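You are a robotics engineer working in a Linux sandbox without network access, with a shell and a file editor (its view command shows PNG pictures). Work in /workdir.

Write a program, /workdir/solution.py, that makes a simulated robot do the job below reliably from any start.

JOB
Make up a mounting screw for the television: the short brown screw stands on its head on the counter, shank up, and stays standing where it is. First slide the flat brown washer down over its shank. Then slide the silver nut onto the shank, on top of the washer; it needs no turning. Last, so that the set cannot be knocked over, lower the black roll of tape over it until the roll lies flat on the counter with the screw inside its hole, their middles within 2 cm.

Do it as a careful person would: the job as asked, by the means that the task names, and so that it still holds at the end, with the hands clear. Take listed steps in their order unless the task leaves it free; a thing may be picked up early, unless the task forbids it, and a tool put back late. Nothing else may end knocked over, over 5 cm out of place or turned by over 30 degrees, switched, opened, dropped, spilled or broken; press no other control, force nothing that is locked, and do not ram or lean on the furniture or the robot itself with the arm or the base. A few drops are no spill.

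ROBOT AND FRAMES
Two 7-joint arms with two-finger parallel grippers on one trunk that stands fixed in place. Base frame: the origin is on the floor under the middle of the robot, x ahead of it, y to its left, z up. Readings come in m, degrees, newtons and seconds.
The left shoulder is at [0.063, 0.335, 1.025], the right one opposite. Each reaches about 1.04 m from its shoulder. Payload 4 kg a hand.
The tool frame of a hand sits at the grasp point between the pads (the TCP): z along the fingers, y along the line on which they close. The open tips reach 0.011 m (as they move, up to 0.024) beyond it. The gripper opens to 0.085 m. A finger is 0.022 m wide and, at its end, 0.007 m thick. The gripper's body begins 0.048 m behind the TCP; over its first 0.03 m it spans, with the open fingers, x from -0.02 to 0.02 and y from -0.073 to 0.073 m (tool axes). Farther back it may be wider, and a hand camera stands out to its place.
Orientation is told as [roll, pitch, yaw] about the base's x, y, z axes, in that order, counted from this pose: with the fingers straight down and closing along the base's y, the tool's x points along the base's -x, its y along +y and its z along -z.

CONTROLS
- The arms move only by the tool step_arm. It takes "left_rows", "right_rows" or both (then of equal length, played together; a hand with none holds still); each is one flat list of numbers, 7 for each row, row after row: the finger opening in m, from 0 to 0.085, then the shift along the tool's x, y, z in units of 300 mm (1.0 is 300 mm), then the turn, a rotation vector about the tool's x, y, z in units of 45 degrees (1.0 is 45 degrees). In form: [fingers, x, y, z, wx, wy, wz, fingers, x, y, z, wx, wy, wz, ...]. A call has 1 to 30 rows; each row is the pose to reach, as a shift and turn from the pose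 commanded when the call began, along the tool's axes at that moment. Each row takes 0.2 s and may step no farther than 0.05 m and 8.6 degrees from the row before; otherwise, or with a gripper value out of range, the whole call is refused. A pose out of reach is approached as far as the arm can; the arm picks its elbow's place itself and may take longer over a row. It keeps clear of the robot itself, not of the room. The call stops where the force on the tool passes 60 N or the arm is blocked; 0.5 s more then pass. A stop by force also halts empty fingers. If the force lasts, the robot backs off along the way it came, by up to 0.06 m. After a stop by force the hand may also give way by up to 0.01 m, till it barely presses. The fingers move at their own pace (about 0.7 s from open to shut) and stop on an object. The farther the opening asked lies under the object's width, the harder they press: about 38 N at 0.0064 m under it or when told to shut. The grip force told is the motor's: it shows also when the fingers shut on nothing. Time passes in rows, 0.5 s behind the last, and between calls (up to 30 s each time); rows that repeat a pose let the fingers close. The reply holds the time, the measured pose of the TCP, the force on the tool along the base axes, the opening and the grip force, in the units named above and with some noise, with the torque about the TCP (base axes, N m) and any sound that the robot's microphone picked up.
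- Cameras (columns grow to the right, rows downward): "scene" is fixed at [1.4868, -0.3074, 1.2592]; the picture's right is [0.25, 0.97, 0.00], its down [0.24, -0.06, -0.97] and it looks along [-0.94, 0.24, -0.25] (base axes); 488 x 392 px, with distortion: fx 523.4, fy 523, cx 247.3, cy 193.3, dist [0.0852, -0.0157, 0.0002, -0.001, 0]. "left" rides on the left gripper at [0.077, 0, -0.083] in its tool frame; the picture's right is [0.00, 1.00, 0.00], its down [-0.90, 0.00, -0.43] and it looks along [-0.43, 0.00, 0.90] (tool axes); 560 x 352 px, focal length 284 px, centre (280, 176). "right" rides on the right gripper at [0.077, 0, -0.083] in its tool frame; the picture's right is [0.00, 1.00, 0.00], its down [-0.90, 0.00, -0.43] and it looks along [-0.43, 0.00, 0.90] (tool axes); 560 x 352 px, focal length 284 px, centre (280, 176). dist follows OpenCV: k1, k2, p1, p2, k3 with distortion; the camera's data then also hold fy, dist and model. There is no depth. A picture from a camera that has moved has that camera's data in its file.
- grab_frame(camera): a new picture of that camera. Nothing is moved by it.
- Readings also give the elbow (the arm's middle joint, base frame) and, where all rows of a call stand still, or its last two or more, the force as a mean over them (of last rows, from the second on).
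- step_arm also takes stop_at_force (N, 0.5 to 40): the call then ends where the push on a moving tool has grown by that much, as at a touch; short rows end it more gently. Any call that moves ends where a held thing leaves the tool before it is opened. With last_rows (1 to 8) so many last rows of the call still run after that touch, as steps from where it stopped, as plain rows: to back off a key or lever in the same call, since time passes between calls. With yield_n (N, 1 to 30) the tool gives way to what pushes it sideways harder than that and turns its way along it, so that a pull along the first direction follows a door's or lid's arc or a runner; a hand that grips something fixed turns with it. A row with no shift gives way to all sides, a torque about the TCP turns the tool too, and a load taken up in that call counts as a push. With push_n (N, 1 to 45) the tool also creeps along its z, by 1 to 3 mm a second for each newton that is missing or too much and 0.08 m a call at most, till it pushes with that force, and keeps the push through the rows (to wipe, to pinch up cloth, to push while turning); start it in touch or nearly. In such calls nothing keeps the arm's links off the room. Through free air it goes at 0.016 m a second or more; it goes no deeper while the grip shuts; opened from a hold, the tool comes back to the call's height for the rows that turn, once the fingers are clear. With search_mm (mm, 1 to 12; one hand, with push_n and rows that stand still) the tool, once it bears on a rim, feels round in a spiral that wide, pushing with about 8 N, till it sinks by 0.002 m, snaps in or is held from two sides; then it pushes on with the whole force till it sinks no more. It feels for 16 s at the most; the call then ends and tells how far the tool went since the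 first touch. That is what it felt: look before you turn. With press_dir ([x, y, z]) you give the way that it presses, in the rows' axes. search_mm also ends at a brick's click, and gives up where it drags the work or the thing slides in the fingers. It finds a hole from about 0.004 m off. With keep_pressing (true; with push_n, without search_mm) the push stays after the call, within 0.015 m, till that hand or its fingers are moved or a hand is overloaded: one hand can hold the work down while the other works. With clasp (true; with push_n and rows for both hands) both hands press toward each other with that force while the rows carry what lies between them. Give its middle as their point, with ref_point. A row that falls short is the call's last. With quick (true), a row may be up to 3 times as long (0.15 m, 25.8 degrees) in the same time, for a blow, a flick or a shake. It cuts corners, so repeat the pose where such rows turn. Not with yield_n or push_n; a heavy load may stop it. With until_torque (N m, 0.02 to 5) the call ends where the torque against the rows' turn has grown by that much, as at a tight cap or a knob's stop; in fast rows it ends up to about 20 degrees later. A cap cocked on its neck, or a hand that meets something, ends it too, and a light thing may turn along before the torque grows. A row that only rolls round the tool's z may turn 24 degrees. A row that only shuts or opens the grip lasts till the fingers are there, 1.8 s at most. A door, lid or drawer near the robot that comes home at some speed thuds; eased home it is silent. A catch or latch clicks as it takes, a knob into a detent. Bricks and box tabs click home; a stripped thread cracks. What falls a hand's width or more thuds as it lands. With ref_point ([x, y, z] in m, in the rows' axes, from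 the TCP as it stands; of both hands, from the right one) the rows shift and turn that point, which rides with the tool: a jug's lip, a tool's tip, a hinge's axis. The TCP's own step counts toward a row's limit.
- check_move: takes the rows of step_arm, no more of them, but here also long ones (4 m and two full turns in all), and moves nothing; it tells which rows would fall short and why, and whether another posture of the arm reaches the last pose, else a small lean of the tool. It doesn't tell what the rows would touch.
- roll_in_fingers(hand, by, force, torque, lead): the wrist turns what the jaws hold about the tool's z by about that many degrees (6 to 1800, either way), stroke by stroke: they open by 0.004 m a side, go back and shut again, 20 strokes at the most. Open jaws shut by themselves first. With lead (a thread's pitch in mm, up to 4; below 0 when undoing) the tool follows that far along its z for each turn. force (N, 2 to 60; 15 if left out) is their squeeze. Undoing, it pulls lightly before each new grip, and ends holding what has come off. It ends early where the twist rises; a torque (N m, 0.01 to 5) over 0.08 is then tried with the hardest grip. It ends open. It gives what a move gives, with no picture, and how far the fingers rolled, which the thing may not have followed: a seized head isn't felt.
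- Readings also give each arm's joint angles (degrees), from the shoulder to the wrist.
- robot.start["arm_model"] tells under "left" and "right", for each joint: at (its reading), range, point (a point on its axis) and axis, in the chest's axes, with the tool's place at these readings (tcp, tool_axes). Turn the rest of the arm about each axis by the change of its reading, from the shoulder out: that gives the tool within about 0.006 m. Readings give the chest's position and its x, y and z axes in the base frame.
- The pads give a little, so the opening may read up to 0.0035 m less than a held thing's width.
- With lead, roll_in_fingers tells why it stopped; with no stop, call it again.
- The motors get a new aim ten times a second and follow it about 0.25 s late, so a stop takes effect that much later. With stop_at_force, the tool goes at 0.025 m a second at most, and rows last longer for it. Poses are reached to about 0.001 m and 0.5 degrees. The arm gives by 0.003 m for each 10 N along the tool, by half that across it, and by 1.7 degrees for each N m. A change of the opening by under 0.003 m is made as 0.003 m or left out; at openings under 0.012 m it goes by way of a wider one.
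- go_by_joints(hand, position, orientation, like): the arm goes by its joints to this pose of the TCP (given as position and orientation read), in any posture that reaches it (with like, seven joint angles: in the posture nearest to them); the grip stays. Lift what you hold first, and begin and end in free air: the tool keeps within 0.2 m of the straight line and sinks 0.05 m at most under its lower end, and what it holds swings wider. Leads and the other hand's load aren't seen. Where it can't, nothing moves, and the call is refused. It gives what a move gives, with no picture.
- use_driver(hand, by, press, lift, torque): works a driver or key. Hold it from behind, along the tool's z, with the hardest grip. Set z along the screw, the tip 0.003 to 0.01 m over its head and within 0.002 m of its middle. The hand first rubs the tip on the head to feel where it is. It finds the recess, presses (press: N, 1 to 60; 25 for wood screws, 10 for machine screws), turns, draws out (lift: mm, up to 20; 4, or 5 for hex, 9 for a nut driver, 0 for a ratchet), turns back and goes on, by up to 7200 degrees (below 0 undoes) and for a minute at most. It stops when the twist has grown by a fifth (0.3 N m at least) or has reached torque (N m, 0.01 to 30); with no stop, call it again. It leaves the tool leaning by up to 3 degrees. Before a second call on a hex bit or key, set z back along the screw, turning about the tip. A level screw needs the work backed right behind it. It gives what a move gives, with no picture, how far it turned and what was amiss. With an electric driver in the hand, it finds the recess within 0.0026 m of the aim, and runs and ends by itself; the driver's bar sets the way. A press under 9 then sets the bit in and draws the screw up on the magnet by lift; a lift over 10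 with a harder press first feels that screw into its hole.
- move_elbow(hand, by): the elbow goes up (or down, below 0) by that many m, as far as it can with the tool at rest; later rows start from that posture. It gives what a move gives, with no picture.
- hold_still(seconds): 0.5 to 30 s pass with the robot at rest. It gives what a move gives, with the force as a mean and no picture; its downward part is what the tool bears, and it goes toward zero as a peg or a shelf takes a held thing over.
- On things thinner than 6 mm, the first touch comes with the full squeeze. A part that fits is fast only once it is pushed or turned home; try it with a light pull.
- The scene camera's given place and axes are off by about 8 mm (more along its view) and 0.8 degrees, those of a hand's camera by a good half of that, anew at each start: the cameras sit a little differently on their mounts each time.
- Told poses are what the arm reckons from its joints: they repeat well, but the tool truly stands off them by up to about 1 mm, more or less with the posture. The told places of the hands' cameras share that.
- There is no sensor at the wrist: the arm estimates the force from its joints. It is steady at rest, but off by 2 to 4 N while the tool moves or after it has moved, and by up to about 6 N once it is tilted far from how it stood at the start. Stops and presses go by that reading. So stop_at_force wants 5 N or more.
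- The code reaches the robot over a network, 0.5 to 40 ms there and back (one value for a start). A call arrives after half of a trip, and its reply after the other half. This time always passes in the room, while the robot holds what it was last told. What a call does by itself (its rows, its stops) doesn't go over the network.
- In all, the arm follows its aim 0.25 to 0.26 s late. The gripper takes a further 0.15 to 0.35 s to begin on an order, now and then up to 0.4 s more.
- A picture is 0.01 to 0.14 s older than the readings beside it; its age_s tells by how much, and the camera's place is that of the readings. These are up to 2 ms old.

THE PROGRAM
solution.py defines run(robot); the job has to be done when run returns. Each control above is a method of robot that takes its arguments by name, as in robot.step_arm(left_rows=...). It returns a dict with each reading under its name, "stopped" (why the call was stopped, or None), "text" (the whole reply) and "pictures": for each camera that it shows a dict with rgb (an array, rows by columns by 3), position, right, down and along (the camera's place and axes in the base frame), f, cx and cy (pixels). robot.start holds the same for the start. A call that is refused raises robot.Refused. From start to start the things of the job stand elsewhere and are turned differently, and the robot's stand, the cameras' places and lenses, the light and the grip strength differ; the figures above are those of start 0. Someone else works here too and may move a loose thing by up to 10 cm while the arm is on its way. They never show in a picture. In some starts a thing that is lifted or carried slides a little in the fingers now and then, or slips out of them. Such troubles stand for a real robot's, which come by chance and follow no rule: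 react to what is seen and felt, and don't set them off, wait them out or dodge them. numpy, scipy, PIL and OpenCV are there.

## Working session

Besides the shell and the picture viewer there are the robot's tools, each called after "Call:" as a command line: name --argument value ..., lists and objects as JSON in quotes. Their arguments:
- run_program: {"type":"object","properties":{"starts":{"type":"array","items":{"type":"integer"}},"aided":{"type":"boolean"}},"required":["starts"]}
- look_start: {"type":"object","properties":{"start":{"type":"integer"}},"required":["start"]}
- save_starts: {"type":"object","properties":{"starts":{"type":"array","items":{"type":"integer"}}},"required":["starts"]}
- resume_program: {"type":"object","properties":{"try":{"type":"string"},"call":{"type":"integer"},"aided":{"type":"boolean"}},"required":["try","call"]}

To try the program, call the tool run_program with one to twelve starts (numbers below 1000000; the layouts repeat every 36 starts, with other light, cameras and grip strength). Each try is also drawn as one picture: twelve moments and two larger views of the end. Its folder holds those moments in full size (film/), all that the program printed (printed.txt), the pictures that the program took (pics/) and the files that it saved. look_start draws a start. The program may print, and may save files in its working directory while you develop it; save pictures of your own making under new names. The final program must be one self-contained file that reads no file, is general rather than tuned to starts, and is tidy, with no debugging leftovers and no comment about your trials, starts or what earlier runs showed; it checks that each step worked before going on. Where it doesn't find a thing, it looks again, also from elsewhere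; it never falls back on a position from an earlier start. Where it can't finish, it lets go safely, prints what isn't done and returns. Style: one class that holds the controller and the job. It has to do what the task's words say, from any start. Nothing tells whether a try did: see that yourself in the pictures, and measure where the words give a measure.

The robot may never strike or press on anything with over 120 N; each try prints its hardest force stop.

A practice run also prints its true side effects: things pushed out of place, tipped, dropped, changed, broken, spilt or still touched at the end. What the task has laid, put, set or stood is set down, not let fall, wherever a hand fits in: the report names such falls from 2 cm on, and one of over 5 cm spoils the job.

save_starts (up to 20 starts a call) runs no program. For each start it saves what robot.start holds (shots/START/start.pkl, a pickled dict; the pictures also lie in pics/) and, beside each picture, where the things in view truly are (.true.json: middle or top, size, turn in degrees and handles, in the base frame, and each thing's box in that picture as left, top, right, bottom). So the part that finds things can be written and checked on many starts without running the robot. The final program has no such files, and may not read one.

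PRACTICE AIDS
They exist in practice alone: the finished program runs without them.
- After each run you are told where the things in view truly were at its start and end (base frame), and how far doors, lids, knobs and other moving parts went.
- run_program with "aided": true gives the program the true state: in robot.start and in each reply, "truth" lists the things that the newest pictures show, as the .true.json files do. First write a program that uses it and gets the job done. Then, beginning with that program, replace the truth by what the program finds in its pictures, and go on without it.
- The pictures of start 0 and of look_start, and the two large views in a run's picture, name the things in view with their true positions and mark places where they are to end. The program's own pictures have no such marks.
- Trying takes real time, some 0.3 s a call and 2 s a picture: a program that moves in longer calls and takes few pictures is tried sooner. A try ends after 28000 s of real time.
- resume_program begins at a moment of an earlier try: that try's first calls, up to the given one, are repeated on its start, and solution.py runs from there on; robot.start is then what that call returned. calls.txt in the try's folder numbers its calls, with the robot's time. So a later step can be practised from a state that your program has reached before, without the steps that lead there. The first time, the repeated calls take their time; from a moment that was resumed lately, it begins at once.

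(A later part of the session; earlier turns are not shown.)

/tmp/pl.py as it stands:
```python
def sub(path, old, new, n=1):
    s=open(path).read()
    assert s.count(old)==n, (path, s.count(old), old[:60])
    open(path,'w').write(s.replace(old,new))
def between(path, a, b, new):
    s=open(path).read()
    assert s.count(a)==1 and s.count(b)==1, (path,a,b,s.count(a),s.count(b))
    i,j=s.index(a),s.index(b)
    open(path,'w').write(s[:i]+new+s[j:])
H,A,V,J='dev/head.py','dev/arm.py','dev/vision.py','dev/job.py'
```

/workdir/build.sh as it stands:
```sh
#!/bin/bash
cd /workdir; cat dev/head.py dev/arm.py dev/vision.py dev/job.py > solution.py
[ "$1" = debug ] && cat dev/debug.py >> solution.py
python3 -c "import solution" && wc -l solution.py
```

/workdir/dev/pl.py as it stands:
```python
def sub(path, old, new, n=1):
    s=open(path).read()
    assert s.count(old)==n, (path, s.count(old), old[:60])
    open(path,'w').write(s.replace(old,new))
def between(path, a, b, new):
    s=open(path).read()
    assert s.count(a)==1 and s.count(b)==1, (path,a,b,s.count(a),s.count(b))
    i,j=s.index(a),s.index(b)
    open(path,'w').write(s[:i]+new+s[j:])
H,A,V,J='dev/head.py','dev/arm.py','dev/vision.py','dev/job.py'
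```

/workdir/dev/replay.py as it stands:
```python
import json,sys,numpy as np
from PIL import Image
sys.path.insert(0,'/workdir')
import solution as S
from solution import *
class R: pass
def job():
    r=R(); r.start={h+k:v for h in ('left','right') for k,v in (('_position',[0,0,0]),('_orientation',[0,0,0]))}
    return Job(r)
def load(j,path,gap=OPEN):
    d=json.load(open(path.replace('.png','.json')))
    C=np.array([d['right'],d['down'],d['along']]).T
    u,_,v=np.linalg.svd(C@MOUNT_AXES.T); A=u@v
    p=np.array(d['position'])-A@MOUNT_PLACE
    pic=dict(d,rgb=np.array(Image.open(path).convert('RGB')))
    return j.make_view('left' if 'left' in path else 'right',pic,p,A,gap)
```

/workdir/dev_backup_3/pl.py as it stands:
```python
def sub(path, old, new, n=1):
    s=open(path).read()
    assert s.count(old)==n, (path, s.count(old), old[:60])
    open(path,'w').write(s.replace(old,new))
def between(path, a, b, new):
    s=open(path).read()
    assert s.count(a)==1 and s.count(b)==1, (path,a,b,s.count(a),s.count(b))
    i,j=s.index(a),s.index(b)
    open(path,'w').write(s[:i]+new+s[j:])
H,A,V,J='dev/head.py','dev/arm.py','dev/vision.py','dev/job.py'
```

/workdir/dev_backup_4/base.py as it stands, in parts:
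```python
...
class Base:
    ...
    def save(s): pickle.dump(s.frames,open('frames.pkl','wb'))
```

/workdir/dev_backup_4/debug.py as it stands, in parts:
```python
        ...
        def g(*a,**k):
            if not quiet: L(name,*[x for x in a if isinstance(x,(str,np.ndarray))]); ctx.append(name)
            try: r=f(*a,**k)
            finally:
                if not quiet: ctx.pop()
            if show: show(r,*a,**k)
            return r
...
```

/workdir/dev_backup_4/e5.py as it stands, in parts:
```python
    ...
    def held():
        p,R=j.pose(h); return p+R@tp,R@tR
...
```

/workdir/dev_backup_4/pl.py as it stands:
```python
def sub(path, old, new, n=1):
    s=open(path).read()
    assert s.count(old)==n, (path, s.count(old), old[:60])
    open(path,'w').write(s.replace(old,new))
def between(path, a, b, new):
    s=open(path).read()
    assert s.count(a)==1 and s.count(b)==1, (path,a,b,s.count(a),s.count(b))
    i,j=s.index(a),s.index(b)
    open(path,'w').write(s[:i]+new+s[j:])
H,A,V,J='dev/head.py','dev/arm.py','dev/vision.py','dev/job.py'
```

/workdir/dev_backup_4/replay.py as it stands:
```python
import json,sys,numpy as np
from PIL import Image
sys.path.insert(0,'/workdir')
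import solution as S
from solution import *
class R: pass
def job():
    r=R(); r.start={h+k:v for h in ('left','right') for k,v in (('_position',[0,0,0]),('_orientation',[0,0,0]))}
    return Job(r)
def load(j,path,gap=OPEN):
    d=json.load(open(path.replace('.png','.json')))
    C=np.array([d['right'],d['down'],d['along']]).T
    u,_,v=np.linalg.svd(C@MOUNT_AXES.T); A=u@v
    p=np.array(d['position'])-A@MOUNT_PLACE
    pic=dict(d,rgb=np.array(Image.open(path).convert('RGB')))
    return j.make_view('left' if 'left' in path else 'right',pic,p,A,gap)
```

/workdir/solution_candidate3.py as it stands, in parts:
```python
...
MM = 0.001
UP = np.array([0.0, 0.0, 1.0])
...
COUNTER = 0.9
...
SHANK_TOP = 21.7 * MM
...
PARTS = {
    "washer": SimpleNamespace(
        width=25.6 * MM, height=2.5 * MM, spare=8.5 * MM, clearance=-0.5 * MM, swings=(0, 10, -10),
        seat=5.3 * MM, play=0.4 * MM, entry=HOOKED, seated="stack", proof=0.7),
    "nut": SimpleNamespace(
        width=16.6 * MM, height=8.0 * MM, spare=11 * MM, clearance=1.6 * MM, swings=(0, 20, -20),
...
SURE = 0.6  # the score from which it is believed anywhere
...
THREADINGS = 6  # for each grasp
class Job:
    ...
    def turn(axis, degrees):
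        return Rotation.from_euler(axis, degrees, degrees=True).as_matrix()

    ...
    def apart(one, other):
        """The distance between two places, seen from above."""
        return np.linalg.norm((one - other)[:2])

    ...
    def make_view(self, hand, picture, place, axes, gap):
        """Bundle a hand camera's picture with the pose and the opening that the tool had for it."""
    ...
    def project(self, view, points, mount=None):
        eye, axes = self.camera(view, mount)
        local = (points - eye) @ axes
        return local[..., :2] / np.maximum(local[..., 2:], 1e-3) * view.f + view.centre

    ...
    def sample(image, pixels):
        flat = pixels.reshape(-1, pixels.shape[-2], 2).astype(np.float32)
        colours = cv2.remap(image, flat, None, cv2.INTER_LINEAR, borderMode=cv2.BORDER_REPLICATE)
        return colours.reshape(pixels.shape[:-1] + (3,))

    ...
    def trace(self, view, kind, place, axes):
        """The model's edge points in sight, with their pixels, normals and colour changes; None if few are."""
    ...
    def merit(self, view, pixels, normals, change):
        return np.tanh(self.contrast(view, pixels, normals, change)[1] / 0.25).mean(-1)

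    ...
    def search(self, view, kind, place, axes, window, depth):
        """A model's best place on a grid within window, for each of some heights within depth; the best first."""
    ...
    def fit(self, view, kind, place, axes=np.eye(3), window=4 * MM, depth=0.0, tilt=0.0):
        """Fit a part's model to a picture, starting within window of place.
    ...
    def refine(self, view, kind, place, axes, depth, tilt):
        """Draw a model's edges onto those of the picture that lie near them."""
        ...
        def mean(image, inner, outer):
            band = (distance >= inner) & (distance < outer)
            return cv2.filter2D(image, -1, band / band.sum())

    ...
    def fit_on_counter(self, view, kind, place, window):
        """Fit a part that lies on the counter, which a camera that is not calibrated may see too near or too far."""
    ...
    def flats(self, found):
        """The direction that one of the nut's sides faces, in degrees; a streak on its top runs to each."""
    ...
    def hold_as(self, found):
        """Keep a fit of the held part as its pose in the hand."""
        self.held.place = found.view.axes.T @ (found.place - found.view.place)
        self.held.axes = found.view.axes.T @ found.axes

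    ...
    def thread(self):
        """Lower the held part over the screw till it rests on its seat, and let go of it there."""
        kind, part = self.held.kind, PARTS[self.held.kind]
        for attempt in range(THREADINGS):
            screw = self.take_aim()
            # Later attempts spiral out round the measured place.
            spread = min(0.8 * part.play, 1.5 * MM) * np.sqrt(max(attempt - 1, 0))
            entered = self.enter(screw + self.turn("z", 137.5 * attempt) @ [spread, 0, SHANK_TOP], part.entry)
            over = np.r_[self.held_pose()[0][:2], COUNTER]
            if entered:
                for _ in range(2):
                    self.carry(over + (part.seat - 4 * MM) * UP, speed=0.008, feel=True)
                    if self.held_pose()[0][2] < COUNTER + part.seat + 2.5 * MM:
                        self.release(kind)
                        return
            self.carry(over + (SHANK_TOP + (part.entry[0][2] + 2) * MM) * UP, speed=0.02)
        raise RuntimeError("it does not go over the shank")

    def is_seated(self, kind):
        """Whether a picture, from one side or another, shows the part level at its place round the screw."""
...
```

```bash
cd /workdir && ./build.sh && grep -n "mount" runs/047_start1027/log.txt; awk '/locate nut/,/locate tape/' runs/047_start1027/log.txt | cut -c1-170; cat > /tmp/r1027.py <<'E'
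import sys; sys.path.insert(0,'/workdir/dev')
from replay import *
np.set_printoptions(suppress=True,precision=2,linewidth=200)
j=job(); P='/workdir/runs/046_start1027/pics/%s_left.png'
place=np.array([.537,-.036,.9]); hand='left'
fits=[j.fit(load(j,P%n),'screw',place,window=18*MM,depth=20*MM) for n in '022 025 029 032 036 039 043 046'.split()]
middle=5.5*MM*UP
def errors(guess,good):
    misses=[j.project(f.view,np.r_[guess[6:],COUNTER]+middle,guess[:6])-j.project(f.view,f.place+middle) for f in good]
    return np.r_[np.ravel(misses)/0.3,guess[:3]/(6*MM),guess[3:6]/0.008]
for _ in range(3):
    good=[f for f in fits if f.score>SURE]
    s=least_squares(errors,np.r_[j.mount[hand],place[:2]],x_scale=MM,loss='soft_l1',args=(good,))
    j.mount[hand],place=s.x[:6],np.r_[s.x[6:],COUNTER]
    fits=[j.fit(f.view,'screw',place,window=0) for f in fits]
print('mount',j.mount[hand][:3]*1e3,np.degrees(j.mount[hand][3:]),place*1e3,[round(f.score,2) for f in fits]); j.calibrated.add(hand)
for a,b,cs in (('185','192','196 202 209 218 226 233'),('253','259','264')):
    f=j.fit_on_counter(load(j,P%a,.0276),'nut',np.array([.511,-.077,.9]),6*MM); print(a,f.place*1e3,f.score)
    v=load(j,P%b,.0155); g=j.fit(v,'nut',f.place,f.axes,window=5*MM); print(b,g.place*1e3,g.score)
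    j.held=SimpleNamespace(kind='nut'); j.hold_as(g); print('  held',j.held.place*1e3)
    for c in cs.split():
        v=load(j,P%c,.0155); g=j.fit(v,'nut',v.place+v.axes@j.held.place,v.axes@j.held.axes,window=5*MM,tilt=.1); j.hold_as(g)
        s=j.fit_on_counter(v,'stack',place,6*MM)
        print(c,'held',j.held.place*1e3,'tilt',np.degrees(g.axes[:2,2]),round(g.score,2),'stack',s.place*1e3,round(s.score,2))
E
python3 /tmp/r1027.py
```

```text
953 solution.py
55:  66.1    mount [-1.    0.86  3.52] [-0.06 -0.15  0.3 ] [537.6  -35.74 900.  ]
178: 178.5    mount [-5.71 -2.93 10.04] [ 0.54  0.07 -0.19] [538.58 -37.16 900.  ]
 118.9  locate nut
 118.9    find nut
 118.9      inspect nut [ 0.52 -0.07  0.9 ]
 120.9        PIC 16 left 
 120.9        fit nut [511.31 -76.33 899.89] 0.78
 120.9  pick
 120.9    grasp left [-47.53   0.  ]
 123.1    PIC 17 left 
 123.1    fit nut [510.96 -75.9  899.04] 0.78
 123.1    grasp nut [ 0.51 -0.08  0.9 ]
 124.7      move [-0.06  0.1  -0.56]   [0.3, -0.5, 0.7] 0.028 
 126.5      move [-0.26  0.2   8.24]   [0.1, 0.2, 1.4] 0.028 stopped in row 6 (left hand): the force on the tool changed by as much as was asked; the c
 129.4    gripped 0 0.016 [-0.1, 0.0, 0.6]
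 130.4    PIC 18 left 
 130.4    fit nut [511.41 -76.25 900.  ] 0.88
 130.4    held [ 0.49 -0.16 26.  ] tilt [0. 0.] w 0.016 18.6
 131.6  thread
 131.6    take_aim
 133.5      PIC 19 left {'nut': ([0.519, -0.021, 0.933], 0)}
 133.5      fit nut [519.37 -20.36 928.6 ] 0.77
 133.5      held [ 0.38 -0.29 26.  ] tilt [-1.1  -1.66] w 0.016 18.8
 133.5      fit stack [539.17 -36.46 900.59] 1.0
 133.5    enter [ 0.54 -0.04  0.92]
 135.3      move [ 0.2   0.44 -0.1 ] part-screw [ 0.21  0.43 26.6 ] [-1.4, -1.2, 0.0] 0.016 
 137.1      move [-0.1   0.04  0.2 ] part-screw [-0.09  0.03 18.5 ] [0.9, -0.3, 0.9] 0.016 
 137.1    entered True
 139.5    move [-0.21 -0.18  5.  ] part-screw [-0.29 -0.17  9.3 ] [1.0, 0.5, 1.5] 0.016 stopped in row 9 (left hand): the force on the tool changed by as much as was aske
 139.5    release nut
 142.3  is_seated nut
 144.6    PIC 20 left {'nut': ([0.539, -0.037, 0.913], 0)}
 144.6    fit stack [538.81 -36.01 900.  ] 0.97
 144.6    fit topped [538.55 -36.12 900.  ] 0.78
 144.6  seated True
 144.6  locate tape
mount [-0.78  1.09  4.16] [-0.12 -0.17  0.26] [537.78 -35.58 900.  ] [np.float64(1.0), np.float64(1.0), np.float64(0.91), np.float64(0.89), np.float64(1.0), np.float64(0.96), np.float64(0.85), np.float64(1.0)]
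185 [511.28 -76.14 900.  ] 0.7777777757504944
192 [510.88 -76.85 900.  ] 0.8802816901408451
  held [ 0.96 -0.03 26.64]
196 held [ 2.78 -0.19 26.65] tilt [-0.78 -1.16] 0.68 stack [537.71 -35.84 900.  ] 1.0
202 held [ 2.93 -0.33 26.64] tilt [-0.55  1.12] 0.87 stack [538.44 -36.32 900.  ] 1.0
209 held [ 2.7  -0.31 26.65] tilt [1.73 0.14] 0.82 stack [539.8  -37.31 900.  ] 1.0
218 held [ 2.64 -0.28 26.65] tilt [ 1.41 -0.52] 0.82 stack [539.47 -37.2  900.  ] 1.0
226 held [ 2.79 -0.29 26.65] tilt [1.17 0.37] 0.82 stack [539.46 -36.97 900.  ] 1.0
233 held [ 2.97 -0.33 26.63] tilt [-0.32  0.04] 0.93 stack [540.42 -38.09 900.  ] 1.0
253 [509.74 -74.64 900.  ] 0.805555550108335
259 [510.55 -74.83 900.  ] 0.8732394366197183
  held [ 0.79  0.01 26.12]
264 held [ 0.77 -0.04 26.12] tilt [-1.11 -0.82] 0.78 stack [540.62 -38.03 900.  ] 1.0
```

```bash
cd /workdir && cat >> /tmp/r1027.py <<'E'
import cv2
tiles=[]
for n,x in (('192',.96),('196',.96),('196',2.78),('264',.77),('233',2.97),('233',.96)):
    v=load(j,P%n,.0155); p=v.place+v.axes@np.array([x,-.2,26.64 if n!='264' else 26.12])*MM
    g=j.refine(v,'nut',p,v.axes@j.held.axes,0,.1)
    print(n,x,v.axes.T@(g.place-v.place)*1e3,g.score,j.merit(v,*j.trace(v,'nut',g.place,g.axes)[1:]))
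    rgb=np.array(Image.open(P%n).convert('RGB')); u=np.array([278,232]); Z=8
    im=cv2.resize(rgb[u[1]-35:u[1]+35,u[0]-35:u[0]+35],None,fx=Z,fy=Z,interpolation=cv2.INTER_CUBIC)
    for q in j.trace(v,'nut',p,g.axes)[1]: cv2.circle(im,tuple(((q-u+35+.5)*Z).astype(int)),1,(255,0,0),-1)
    cv2.putText(im,f'{n} x={x}',(5,20),0,.7,(255,0,0),2); tiles.append(im)
Image.fromarray(np.vstack([np.hstack(tiles[:3]),np.hstack(tiles[3:])])).save('/tmp/o1027.png')
E
python3 /tmp/r1027.py | tail -6; python3 - <<'E'
import glob,re,collections,numpy as np
C=collections.Counter(); jumps=[]
for p in sorted(glob.glob('/workdir/runs/0[34]*/log.txt')):
    kind=None; n=0; h0=None
    for l in open(p):
        m=re.search(r'grasp (nut|washer|tape)',l)
        if m: kind=m[1]; n=0; h0=None
        m=re.search(r'held \[(.*?)\]',l)
        if m and kind=='nut':
            h=np.array(m[1].split(),float)
            if h0 is None: h0=h
            elif n==0: jumps.append((round(h[0]-h0[0],2),p.split('/')[3]))
        if re.search(r'^\s*[\d.]+\s+enter ',l): n+=1
        if re.search(r'release (nut|washer|tape)',l) and n: C[kind,n]+=1; n=0
print(sorted(C.items())); a=np.array([j[0] for j in jumps]); print(len(a),np.percentile(a,[0,5,25,50,75,95,100])); print(sorted(jumps)[:6],sorted(jumps)[-10:])
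E
```

```text
192 0.96 [ 1.01  0.05 26.64] 0.9084507042253521 0.8717900391152739
196 0.96 [ 3.02 -0.37 26.65] 0.684759817459796 0.6006249633889144
196 2.78 [ 2.87 -0.39 26.64] 0.6801120089086126 0.646350799488167
264 0.77 [ 0.78 -0.1  26.12] 0.7798733331398487 0.7354042398405696
233 2.97 [ 2.84 -0.27 26.65] 0.9014084507042254 0.8643589337586285
233 0.96 [ 2.99 -0.29 26.51] 0.9014084507042254 0.8623844442313741
[(('nut', 1), 102), (('tape', 1), 61), (('washer', 1), 150), (('washer', 2), 2)]
102 [-6.55   -0.5385 -0.2975 -0.19   -0.025   0.239   1.45  ]
[(np.float64(-6.55), '039_start183'), (np.float64(-2.74), '036_start150'), (np.float64(-2.28), '039_start149'), (np.float64(-1.27), '032_start141'), (np.float64(-0.73), '030_start118'), (np.float64(-0.54), '031_start132')] [(np.float64(0.11), '033_start174'), (np.float64(0.15), '033_start164'), (np.float64(0.18), '032_start140'), (np.float64(0.22), '036_start168'), (np.float64(0.24), '036_start168'), (np.float64(0.29), '036_start168'), (np.float64(0.32), '036_start162'), (np.float64(0.41), '033_start164'), (np.float64(0.42), '036_start162'), (np.float64(1.45), '039_start207')]
```

View /tmp/o1027.png

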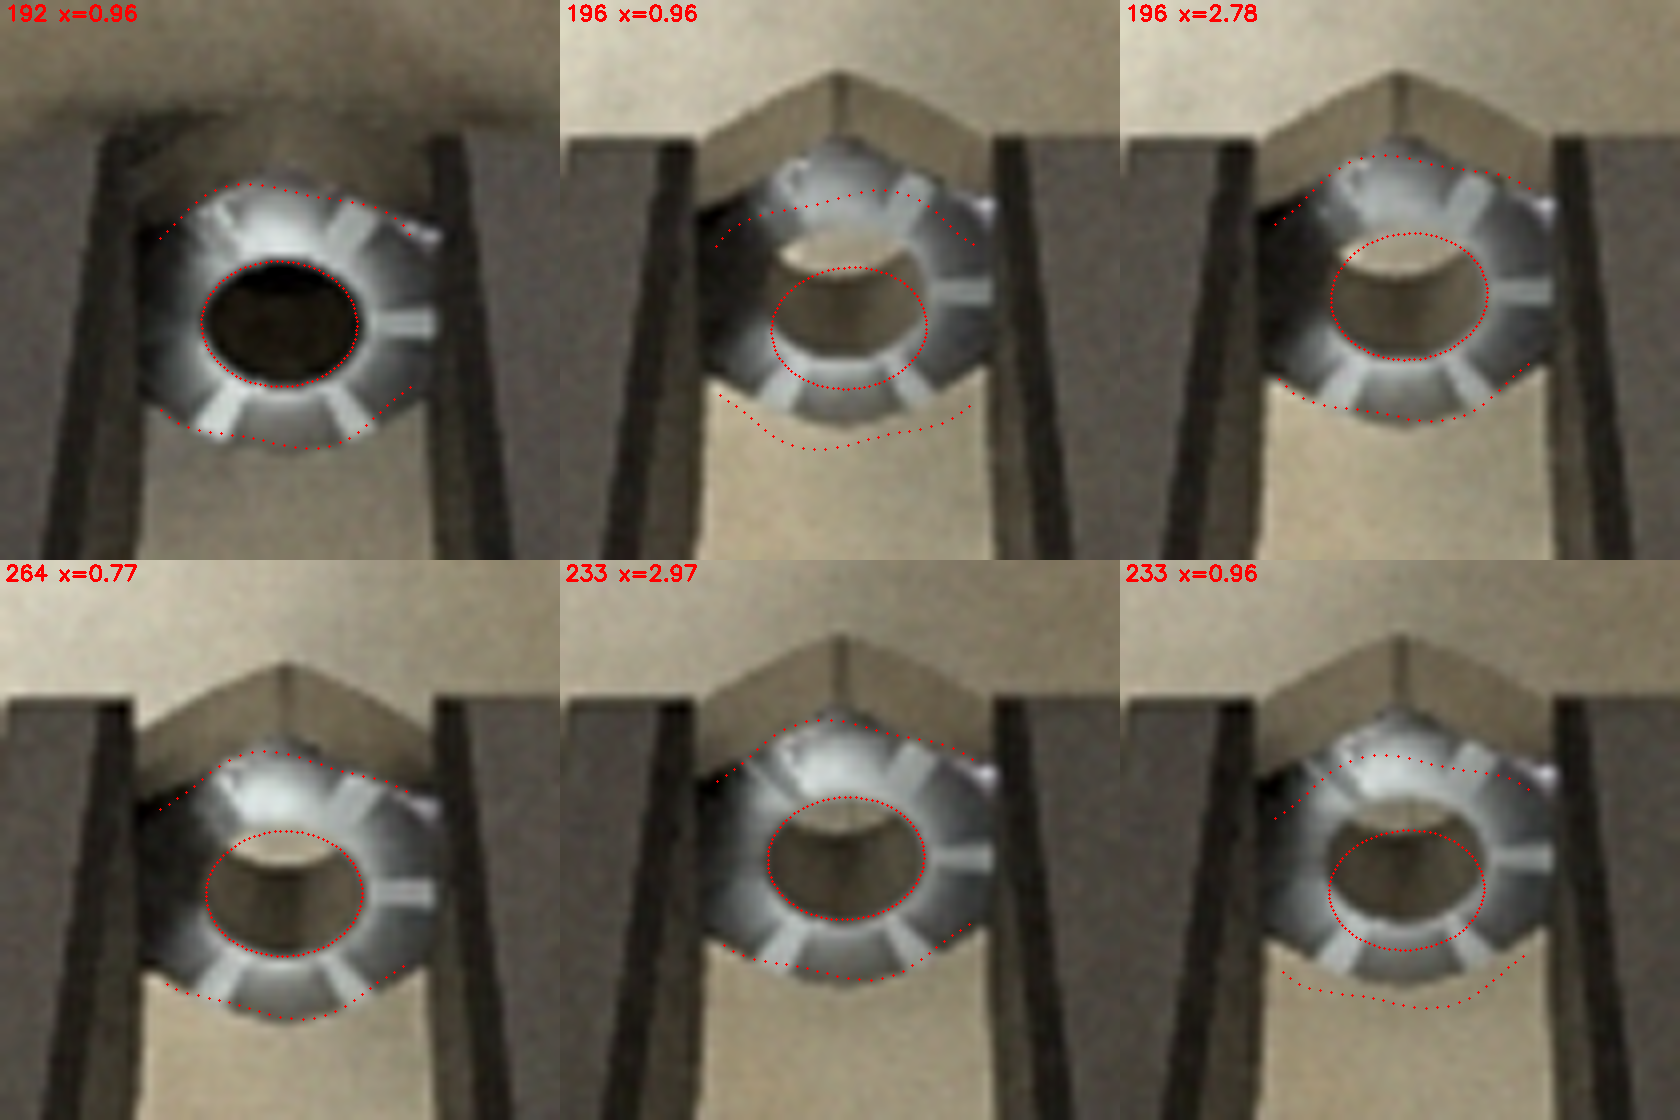

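```bash
cd /workdir && python3 - <<'E'
import glob,re,ast,numpy as np
n=0
for p in sorted(glob.glob('/workdir/runs/*/log.txt')):
    L=open(p).read().split('\n')
    for i,l in enumerate(L):
        if '*** nut: it slipped' in l:
            mv=[x for x in L[max(0,i-4):i] if ' move ' in x]
            ctx=[x.split()[1] for x in L[max(0,i-6):i] if len(x.split())>1]
            g=[x for x in L[:i] if 'gripped' in x][-1].split()[0]
            before=[m for x in L[:i] for m in re.findall(r"'nut': \((\[.*?\]), (\d+)\)",x)]
            after=[m for x in L[i:] for m in re.findall(r"'nut': \((\[.*?\]), (\d+)\)",x)]
            print(p.split('/')[3],'dt',round(float(l.split()[0])-float(g),1),ctx[-4:],before[-1],'->',after[:1],'end',after[-1:] and after[-1][1], mv[-1].split('move')[1][:30] if mv else '')
E
```

```text
018_start13 dt 4.4 ['held', 'thread', 'take_aim', 'move'] ('[0.468, -0.357, 0.904]', '0') -> [('[0.477, -0.133, 0.904]', '0')] end 0  [ -20.29 -286.25    0.4 ]   [
018_start17 dt 2.3 ['PIC', 'fit', 'held', 'move'] ('[0.429, -0.174, 0.904]', '0') -> [('[0.436, -0.176, 0.904]', '180')] end 180  [-0.5 -0.   0.1]   [-0.2, -0.
018_start17 dt 3.2 ['held', 'thread', 'take_aim', 'move'] ('[0.435, -0.176, 0.904]', '180') -> [('[0.49, -0.212, 0.904]', '180')] end 180  [ 0.35 -1.02 -0.6 ]   [0.0, 0
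023_start0 dt 2.3 ['PIC', 'fit', 'held', 'move'] ('[0.489, 0.061, 0.904]', '0') -> [('[0.472, 0.041, 0.908]', '90')] end 0  [-0.3 -0.3  0.6]   [-0.2, -0.
023_start10 dt 4.2 ['held', 'thread', 'take_aim', 'move'] ('[0.436, -0.147, 0.904]', '0') -> [('[0.428, 0.093, 0.904]', '0')] end 90  [  3.6  -47.75   0.7 ]   [-1.
024_start0 dt 2.5 ['PIC', 'fit', 'held', 'move'] ('[0.489, 0.061, 0.904]', '0') -> [('[0.481, 0.0, 0.904]', '180')] end 180  [ 0.3 -0.2  0.2]   [-0.1, -0.
024_start0 dt 2.5 ['PIC', 'fit', 'held', 'move'] ('[0.481, 0.0, 0.904]', '180') -> [('[0.482, 0.001, 0.904]', '180')] end 180  [-0.1  0.2  0.5]   [0.1, -0.1
024_start13 dt 5.0 ['held', 'thread', 'take_aim', 'move'] ('[0.468, -0.357, 0.904]', '0') -> [('[0.5, -0.007, 0.904]', '0')] end 0  [  -9.5  -134.82    0.  ]   [
024_start8 dt 3.8 ['held', 'thread', 'take_aim', 'move'] ('[0.367, -0.145, 0.904]', '0') -> [('[0.474, -0.013, 0.904]', '0')] end 0  [ 0.58  1.21 -0.2 ]   [2.2, 2
026_start101 dt 4.4 ['held', 'thread', 'take_aim', 'move'] ('[0.53, -0.249, 0.904]', '0') -> [('[0.499, 0.002, 0.904]', '0')] end 0  [  11.73 -122.21   -1.  ]   [
026_start103 dt 4.0 ['held', 'thread', 'take_aim', 'move'] ('[0.639, -0.241, 0.904]', '0') -> [('[0.638, -0.229, 0.904]', '180')] end 180  [  96.02 -365.9    -1.8 ]   [
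026_start103 dt 4.0 ['held', 'thread', 'take_aim', 'move'] ('[0.638, -0.229, 0.904]', '180') -> [('[0.59, -0.049, 0.908]', '90')] end 180  [  57.4  -214.35    0.  ]   [
030_start120 dt 4.5 ['held', 'thread', 'take_aim', 'move'] ('[0.479, -0.198, 0.904]', '0') -> [('[0.555, 0.024, 0.904]', '180')] end 180  [-18.71 -42.53   0.  ]   [1.0
032_start137 dt 3.0 ['PIC', 'fit', 'held', 'move'] ('[0.476, 0.22, 0.904]', '180') -> [('[0.486, 0.252, 0.904]', '0')] end 0  [ 0.34 -0.17 -0.2 ]   [0.8, -
032_start137 dt 2.3 ['PIC', 'fit', 'held', 'move'] ('[0.486, 0.253, 0.904]', '0') -> [('[0.481, 0.239, 0.904]', '180')] end 0  [ 0.5 -0.1 -0.1]   [0.2, 0.6,
032_start137 dt 3.0 ['PIC', 'fit', 'held', 'move'] ('[0.481, 0.239, 0.904]', '180') -> [('[0.499, 0.261, 0.908]', '90')] end 0  [-0.14  0.15  0.  ]   [-0.2, 
032_start140 dt 2.1 ['PIC', 'fit', 'held', 'move'] ('[0.454, 0.153, 0.904]', '0') -> [('[0.453, 0.153, 0.904]', '0')] end 0  [ 0.3 -0.3  0.5]   [-0.1, 1.1
036_start150 dt 2.6 ['PIC', 'fit', 'held', 'move'] ('[0.398, -0.344, 0.904]', '0') -> [('[0.401, -0.349, 0.904]', '180')] end 180  [ 0.2  0.4 -0.2]   [0.1, -0.8
038_start153 dt 3.7 ['held', 'thread', 'take_aim', 'move'] ('[0.537, 0.076, 0.904]', '0') -> [('[0.453, 0.106, 0.904]', '0')] end 180  [-0.32  0.14  0.1 ]   [0.4, -
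038_start153 dt 3.5 ['held', 'thread', 'take_aim', 'move'] ('[0.453, 0.106, 0.904]', '0') -> [('[0.47, 0.124, 0.904]', '180')] end 180  [-0.08  0.2   0.  ]   [-0.7, 
039_start149 dt 3.6 ['held', 'thread', 'take_aim', 'move'] ('[0.42, -0.305, 0.904]', '0') -> [('[0.416, -0.218, 0.904]', '0')] end 0  [  8.49 -94.82  -0.6 ]   [0.9
045_start220 dt 2.2 ['PIC', 'fit', 'held', 'move'] ('[0.521, 0.092, 0.904]', '0') -> [('[0.474, 0.072, 0.904]', '0')] end 0  [-0.5 -0.1  0.3]   [2.3, -0.6
045_start241 dt 3.5 ['held', 'thread', 'take_aim', 'move'] ('[0.57, 0.059, 0.904]', '0') -> [('[0.539, 0.148, 0.908]', '90')] end 0  [  1.23 -11.09   0.1 ]   [0.0
```

```bash
cd /workdir && head -c 1500 dev/t_flip3.py; echo; echo ------; head -c 1200 dev/t_flip2.py; cat > dev/t_flip4.py <<'E'
import sys,glob,pickle; sys.path.insert(0,'/workdir/dev')
from replay import *
import cv2
j=job(); acc={0:[],180:[]}
for d in sorted(glob.glob('/workdir/runs/0[2-4]*/frames.pkl')):
    try: F=pickle.load(open(d,'rb'))
    except Exception: continue
    if not F or 'mount' not in F[0]: continue
    T=None
    for f in F:
        t=[t for t in f['truth'] if t['name']=='nut']
        if not t or not np.any(f['mount']) or f['held']: continue
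        t=t[0]
        if t.get('tilt') not in (0,180) or t['centre'][2]>.905 or not ('inspect' in f['tag'] or f['tag'].endswith('pick')): continue
        j.mount[f['hand']]=f['mount']; j.calibrated={f['hand']}
        v=j.make_view(f['hand'],f,f['p'],f['R'],f['width']); c=np.r_[t['centre'][:2],COUNTER]
        foot=f['p']+f['R'][:,2]*(COUNTER-f['p'][2])/f['R'][2,2]
        if j.apart(foot,c)>.025: continue
        g=j.fit(v,'nut',c,window=2*MM)
        if g.score<.7: continue
        a=j.flats(g); R=j.turn('z',a)
        s=np.linspace(-11,11,176)*MM
        grid=np.stack(np.broadcast_arrays(s[None,:],-s[:,None],8*MM),-1)@R.T+g.place
        im=j.sample(f['rgb'].astype(np.float32),j.project(v,grid)).mean(-1)
        im=np.log(im+15); im-=cv2.GaussianBlur(im,(0,0),8)
        acc[t['tilt']].append((im,d,t))
print({k:len(v) for k,v in acc.items()}, acc[180][0][2])
def sym(im): return np.mean([cv2.warpAffine(im,cv2.getRotationMatrix2D((87.5,87.5),60*k,1),(176,176)) for k in range(6)],0)
M={k:sym(np.mean([x[0] for x in v],0)) for k,v in acc.items()}
tiles=[M[0],M[180],4*(M[0]-M[180]),4*(M[0]-M[0][::-1]),4*(M[180]-M[180][::-1])]
Image.fromarray(np.clip(128+400*cv2.resize(np.hstack(tiles),None,fx=2,fy=2),0,255).astype(np.uint8)).save('/tmp/flip4.png')
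pickle.dump(acc,open('/tmp/flip4.pkl','wb'))
E
python3 dev/t_flip4.py
```

```text
exec(open('/workdir/dev/vlib.py').read())
import os
v=V(); out=[]
for d in sorted(glob.glob('runs/0[123]*_start*')):
    if not os.path.exists(d+'/frames.pkl') or int(d[5:8])<17: continue
    try: F=list(load(d))
    except Exception as e: continue
    if not any('nut' in f['T'] and f['T']['nut'].get('tilt')==180 for f in F): continue
    for f in F:
        if 'nut' not in f['T'] or 'mount' not in f: continue
        t=f['T']['nut']
        if t['tilt'] not in (0,180,179,1) or t['centre'][2]>.905: continue
        v.mount[f['hand']]=f['mount']; w=v.view(f)
        c=np.r_[t['centre'][:2],.9]; dist=np.linalg.norm(v.camera(w)[0]-c)
        if dist>.19: continue
        r=v.fit(w,'nut',c)
        if r.score<.6: continue
        yaw=v.flats(r)
        g=np.linspace(-11,11,176)*MM
        P=r.place+np.stack(np.broadcast_arrays(g[:,None],g[None,:],7.9*MM),-1)@v.turn('z',yaw).T
        im=v.sample(f['rgb'].astype(np.float32),v.project(w,P))
        out.append((d[5:],f['id'],t['tilt'],round(dist,3),im,yaw,t))
pickle.dump(out,open('/tmp/flip3.pkl','wb'))
from collections import Counter
print(Counter((o[0],o[2]) for o in out))
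print(out[0][-1])

------
exec(open('/workdir/dev/vlib.py').read())
import os
v=V(); T=[]
for pat in ('runs/024_start0','runs/018_start17','runs/023_start11'):
  row=[]
  for f in load(pat):
    if 'nut' not in f['T']: continue
    t=f['T']['nut']
    if f['tag'].endswith('pick') and .02<f['width']<.03 and t['centre'][2]<.905:
        w=v.view(f); v.mount[f['hand']]=f['mount']
        r=v.fit(w,'nut',np.r_[t['centre'][:2],.9])
        c=draw(v,r,s=5,r=28,text=f"{f['id']} tilt {t['tilt']}",dots=False); row.append(c)
  T.append(np.hstack((row+[np.zeros_like(row[0])]*5)[:5]))
cv2.imwrite('view/a.png',np.vstack(T))
{0: 417, 180: 100} {'name': 'nut', 'centre': [0.432, 0.189, 0.904], 'size': [0.019, 0.016, 0.008], 'yaw': 41.0, 'tilt': 180, 'foot_top_z': [0.9, 0.908]}
```

View /tmp/flip4.png

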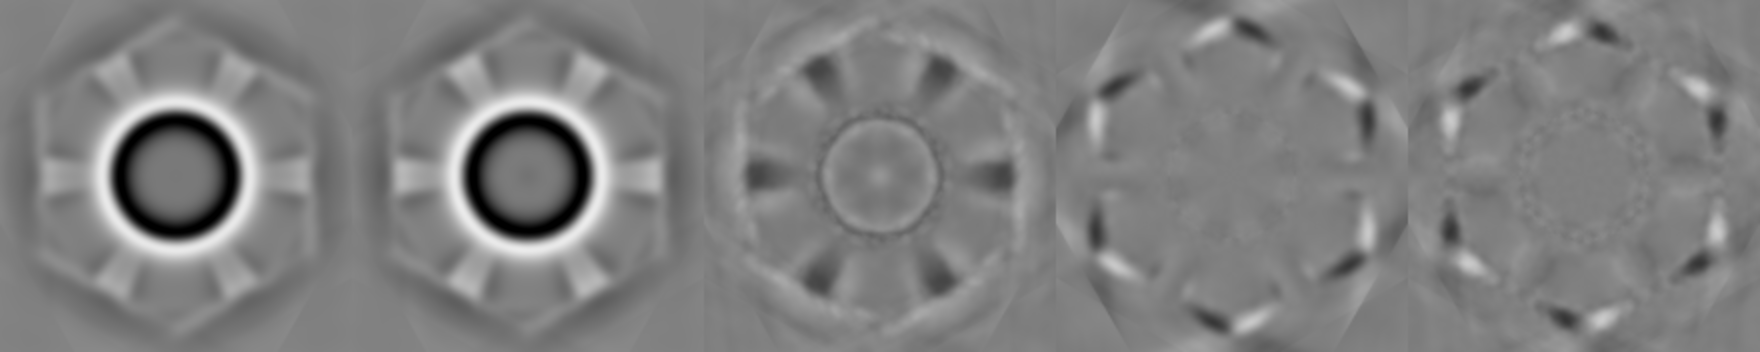

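```bash
cd /workdir && python3 - <<'E'
import pickle,numpy as np,collections
acc=pickle.load(open('/tmp/flip4.pkl','rb'))
y,x=np.mgrid[0:176,0:176]; r=np.hypot(x-87.5,y-87.5)/8; a=np.degrees(np.arctan2(y-87.5,x-87.5))
d=np.abs((a+30)%60-30); band=(r>5.8)&(r<7.6)
S=collections.defaultdict(lambda:{0:[],180:[]})
for k,v in acc.items():
    for im,run,t in v: S[run.split('/')[3]][k].append(im[band&(d<5)].mean()-im[band&(d>14)].mean())
for run,s in S.items():
    if s[0] and s[180]: print(run,len(s[0]),len(s[180]),np.round(np.mean(s[0]),3),np.round(np.mean(s[180]),3),' ranges',np.round([min(s[0]),max(s[0])],2),np.round([min(s[180]),max(s[180])],2))
E
```

```text
021_start1 7 3 0.11 0.105  ranges [0.   0.21] [0.07 0.14]
021_start11 6 2 0.076 -0.01  ranges [-0.03  0.24] [-0.07  0.06]
023_start11 3 6 0.011 0.071  ranges [-0.03  0.05] [-0.06  0.23]
024_start0 3 6 0.121 0.146  ranges [0.04 0.17] [0.1  0.18]
025_start14 9 3 -0.006 0.018  ranges [-0.05  0.06] [0.   0.04]
025_start2 6 6 0.117 0.098  ranges [-0.02  0.26] [-0.   0.2]
025_start3 9 3 0.007 -0.031  ranges [-0.07  0.21] [-0.05 -0.  ]
025_start7 6 3 -0.003 0.13  ranges [-0.06  0.04] [0.   0.24]
026_start103 3 6 -0.045 0.062  ranges [-0.07 -0.02] [-0.08  0.24]
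030_start120 3 3 0.244 0.126  ranges [0.17 0.31] [0.06 0.26]
032_start137 12 9 0.05 0.091  ranges [-0.08  0.19] [-0.01  0.15]
032_start140 12 2 0.08 0.159  ranges [-0.06  0.27] [0.15 0.17]
032_start141 9 2 0.028 0.085  ranges [-0.05  0.12] [-0.04  0.21]
033_start157 6 1 0.025 -0.008  ranges [-0.09  0.13] [-0.01 -0.01]
033_start164 6 3 0.036 0.119  ranges [-0.06  0.16] [0.03 0.18]
033_start174 2 3 -0.011 0.114  ranges [-0.06  0.04] [-0.01  0.24]
036_start145 9 3 0.122 0.123  ranges [0.03 0.25] [0.08 0.16]
036_start150 3 3 0.012 0.026  ranges [-0.04  0.06] [-0.06  0.07]
036_start162 3 3 -0.051 0.14  ranges [-0.07 -0.01] [-0.07  0.3 ]
036_start168 6 6 0.013 0.075  ranges [-0.09  0.15] [-0.03  0.15]
038_start153 5 3 0.167 0.16  ranges [0.1  0.25] [0.12 0.18]
039_start149 9 3 0.027 0.085  ranges [-0.04  0.13] [0.02 0.16]
039_start180 3 6 0.136 0.05  ranges [0.03 0.22] [-0.03  0.12]
039_start191 6 3 0.029 0.027  ranges [-0.05  0.16] [-0.01  0.07]
039_start195 2 6 0.18 0.121  ranges [0.17 0.19] [0.01 0.21]
039_start199 4 3 0.167 0.139  ranges [0.16 0.17] [0.13 0.15]
```

```bash
cd /workdir && cat > /tmp/p16.py <<'E'
exec(open('/workdir/dev/pl.py').read())
sub(J,'''        kind, part = self.held.kind, PARTS[self.held.kind]
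        for attempt in range(THREADINGS):
''','''        kind, part, as_taken = self.held.kind, PARTS[self.held.kind], self.held.place
        for attempt in range(THREADINGS):
''')
sub(J,'''(SHANK_TOP + (part.entry[0][2] + 2) * MM) * UP, speed=0.02)
''','''(SHANK_TOP + (part.entry[0][2] + 2) * MM) * UP, speed=0.02)
            if np.linalg.norm(self.held.place - as_taken) > 1.2 * MM:  # one picture does not tell which way it slid
                raise RuntimeError("it has shifted in the fingers")
''')
E
python3 /tmp/p16.py && ./build.sh && awk 'length>120' solution.py; diff solution_candidate3.py solution.py; python3 -m pyflakes solution.py 2>&1 | head; grep -n -i "truth\|pickle\|open(\|debug\|trial\|start [0-9]" solution.py; python3 -c "import ast;ast.parse(open('solution.py').read())"
```

```text
955 solution.py
850c850
<         kind, part = self.held.kind, PARTS[self.held.kind]
---
>         kind, part, as_taken = self.held.kind, PARTS[self.held.kind], self.held.place
863a864,865
>             if np.linalg.norm(self.held.place - as_taken) > 1.2 * MM:  # one picture does not tell which way it slid
>                 raise RuntimeError("it has shifted in the fingers")
python3.13: No module named pyflakes
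```

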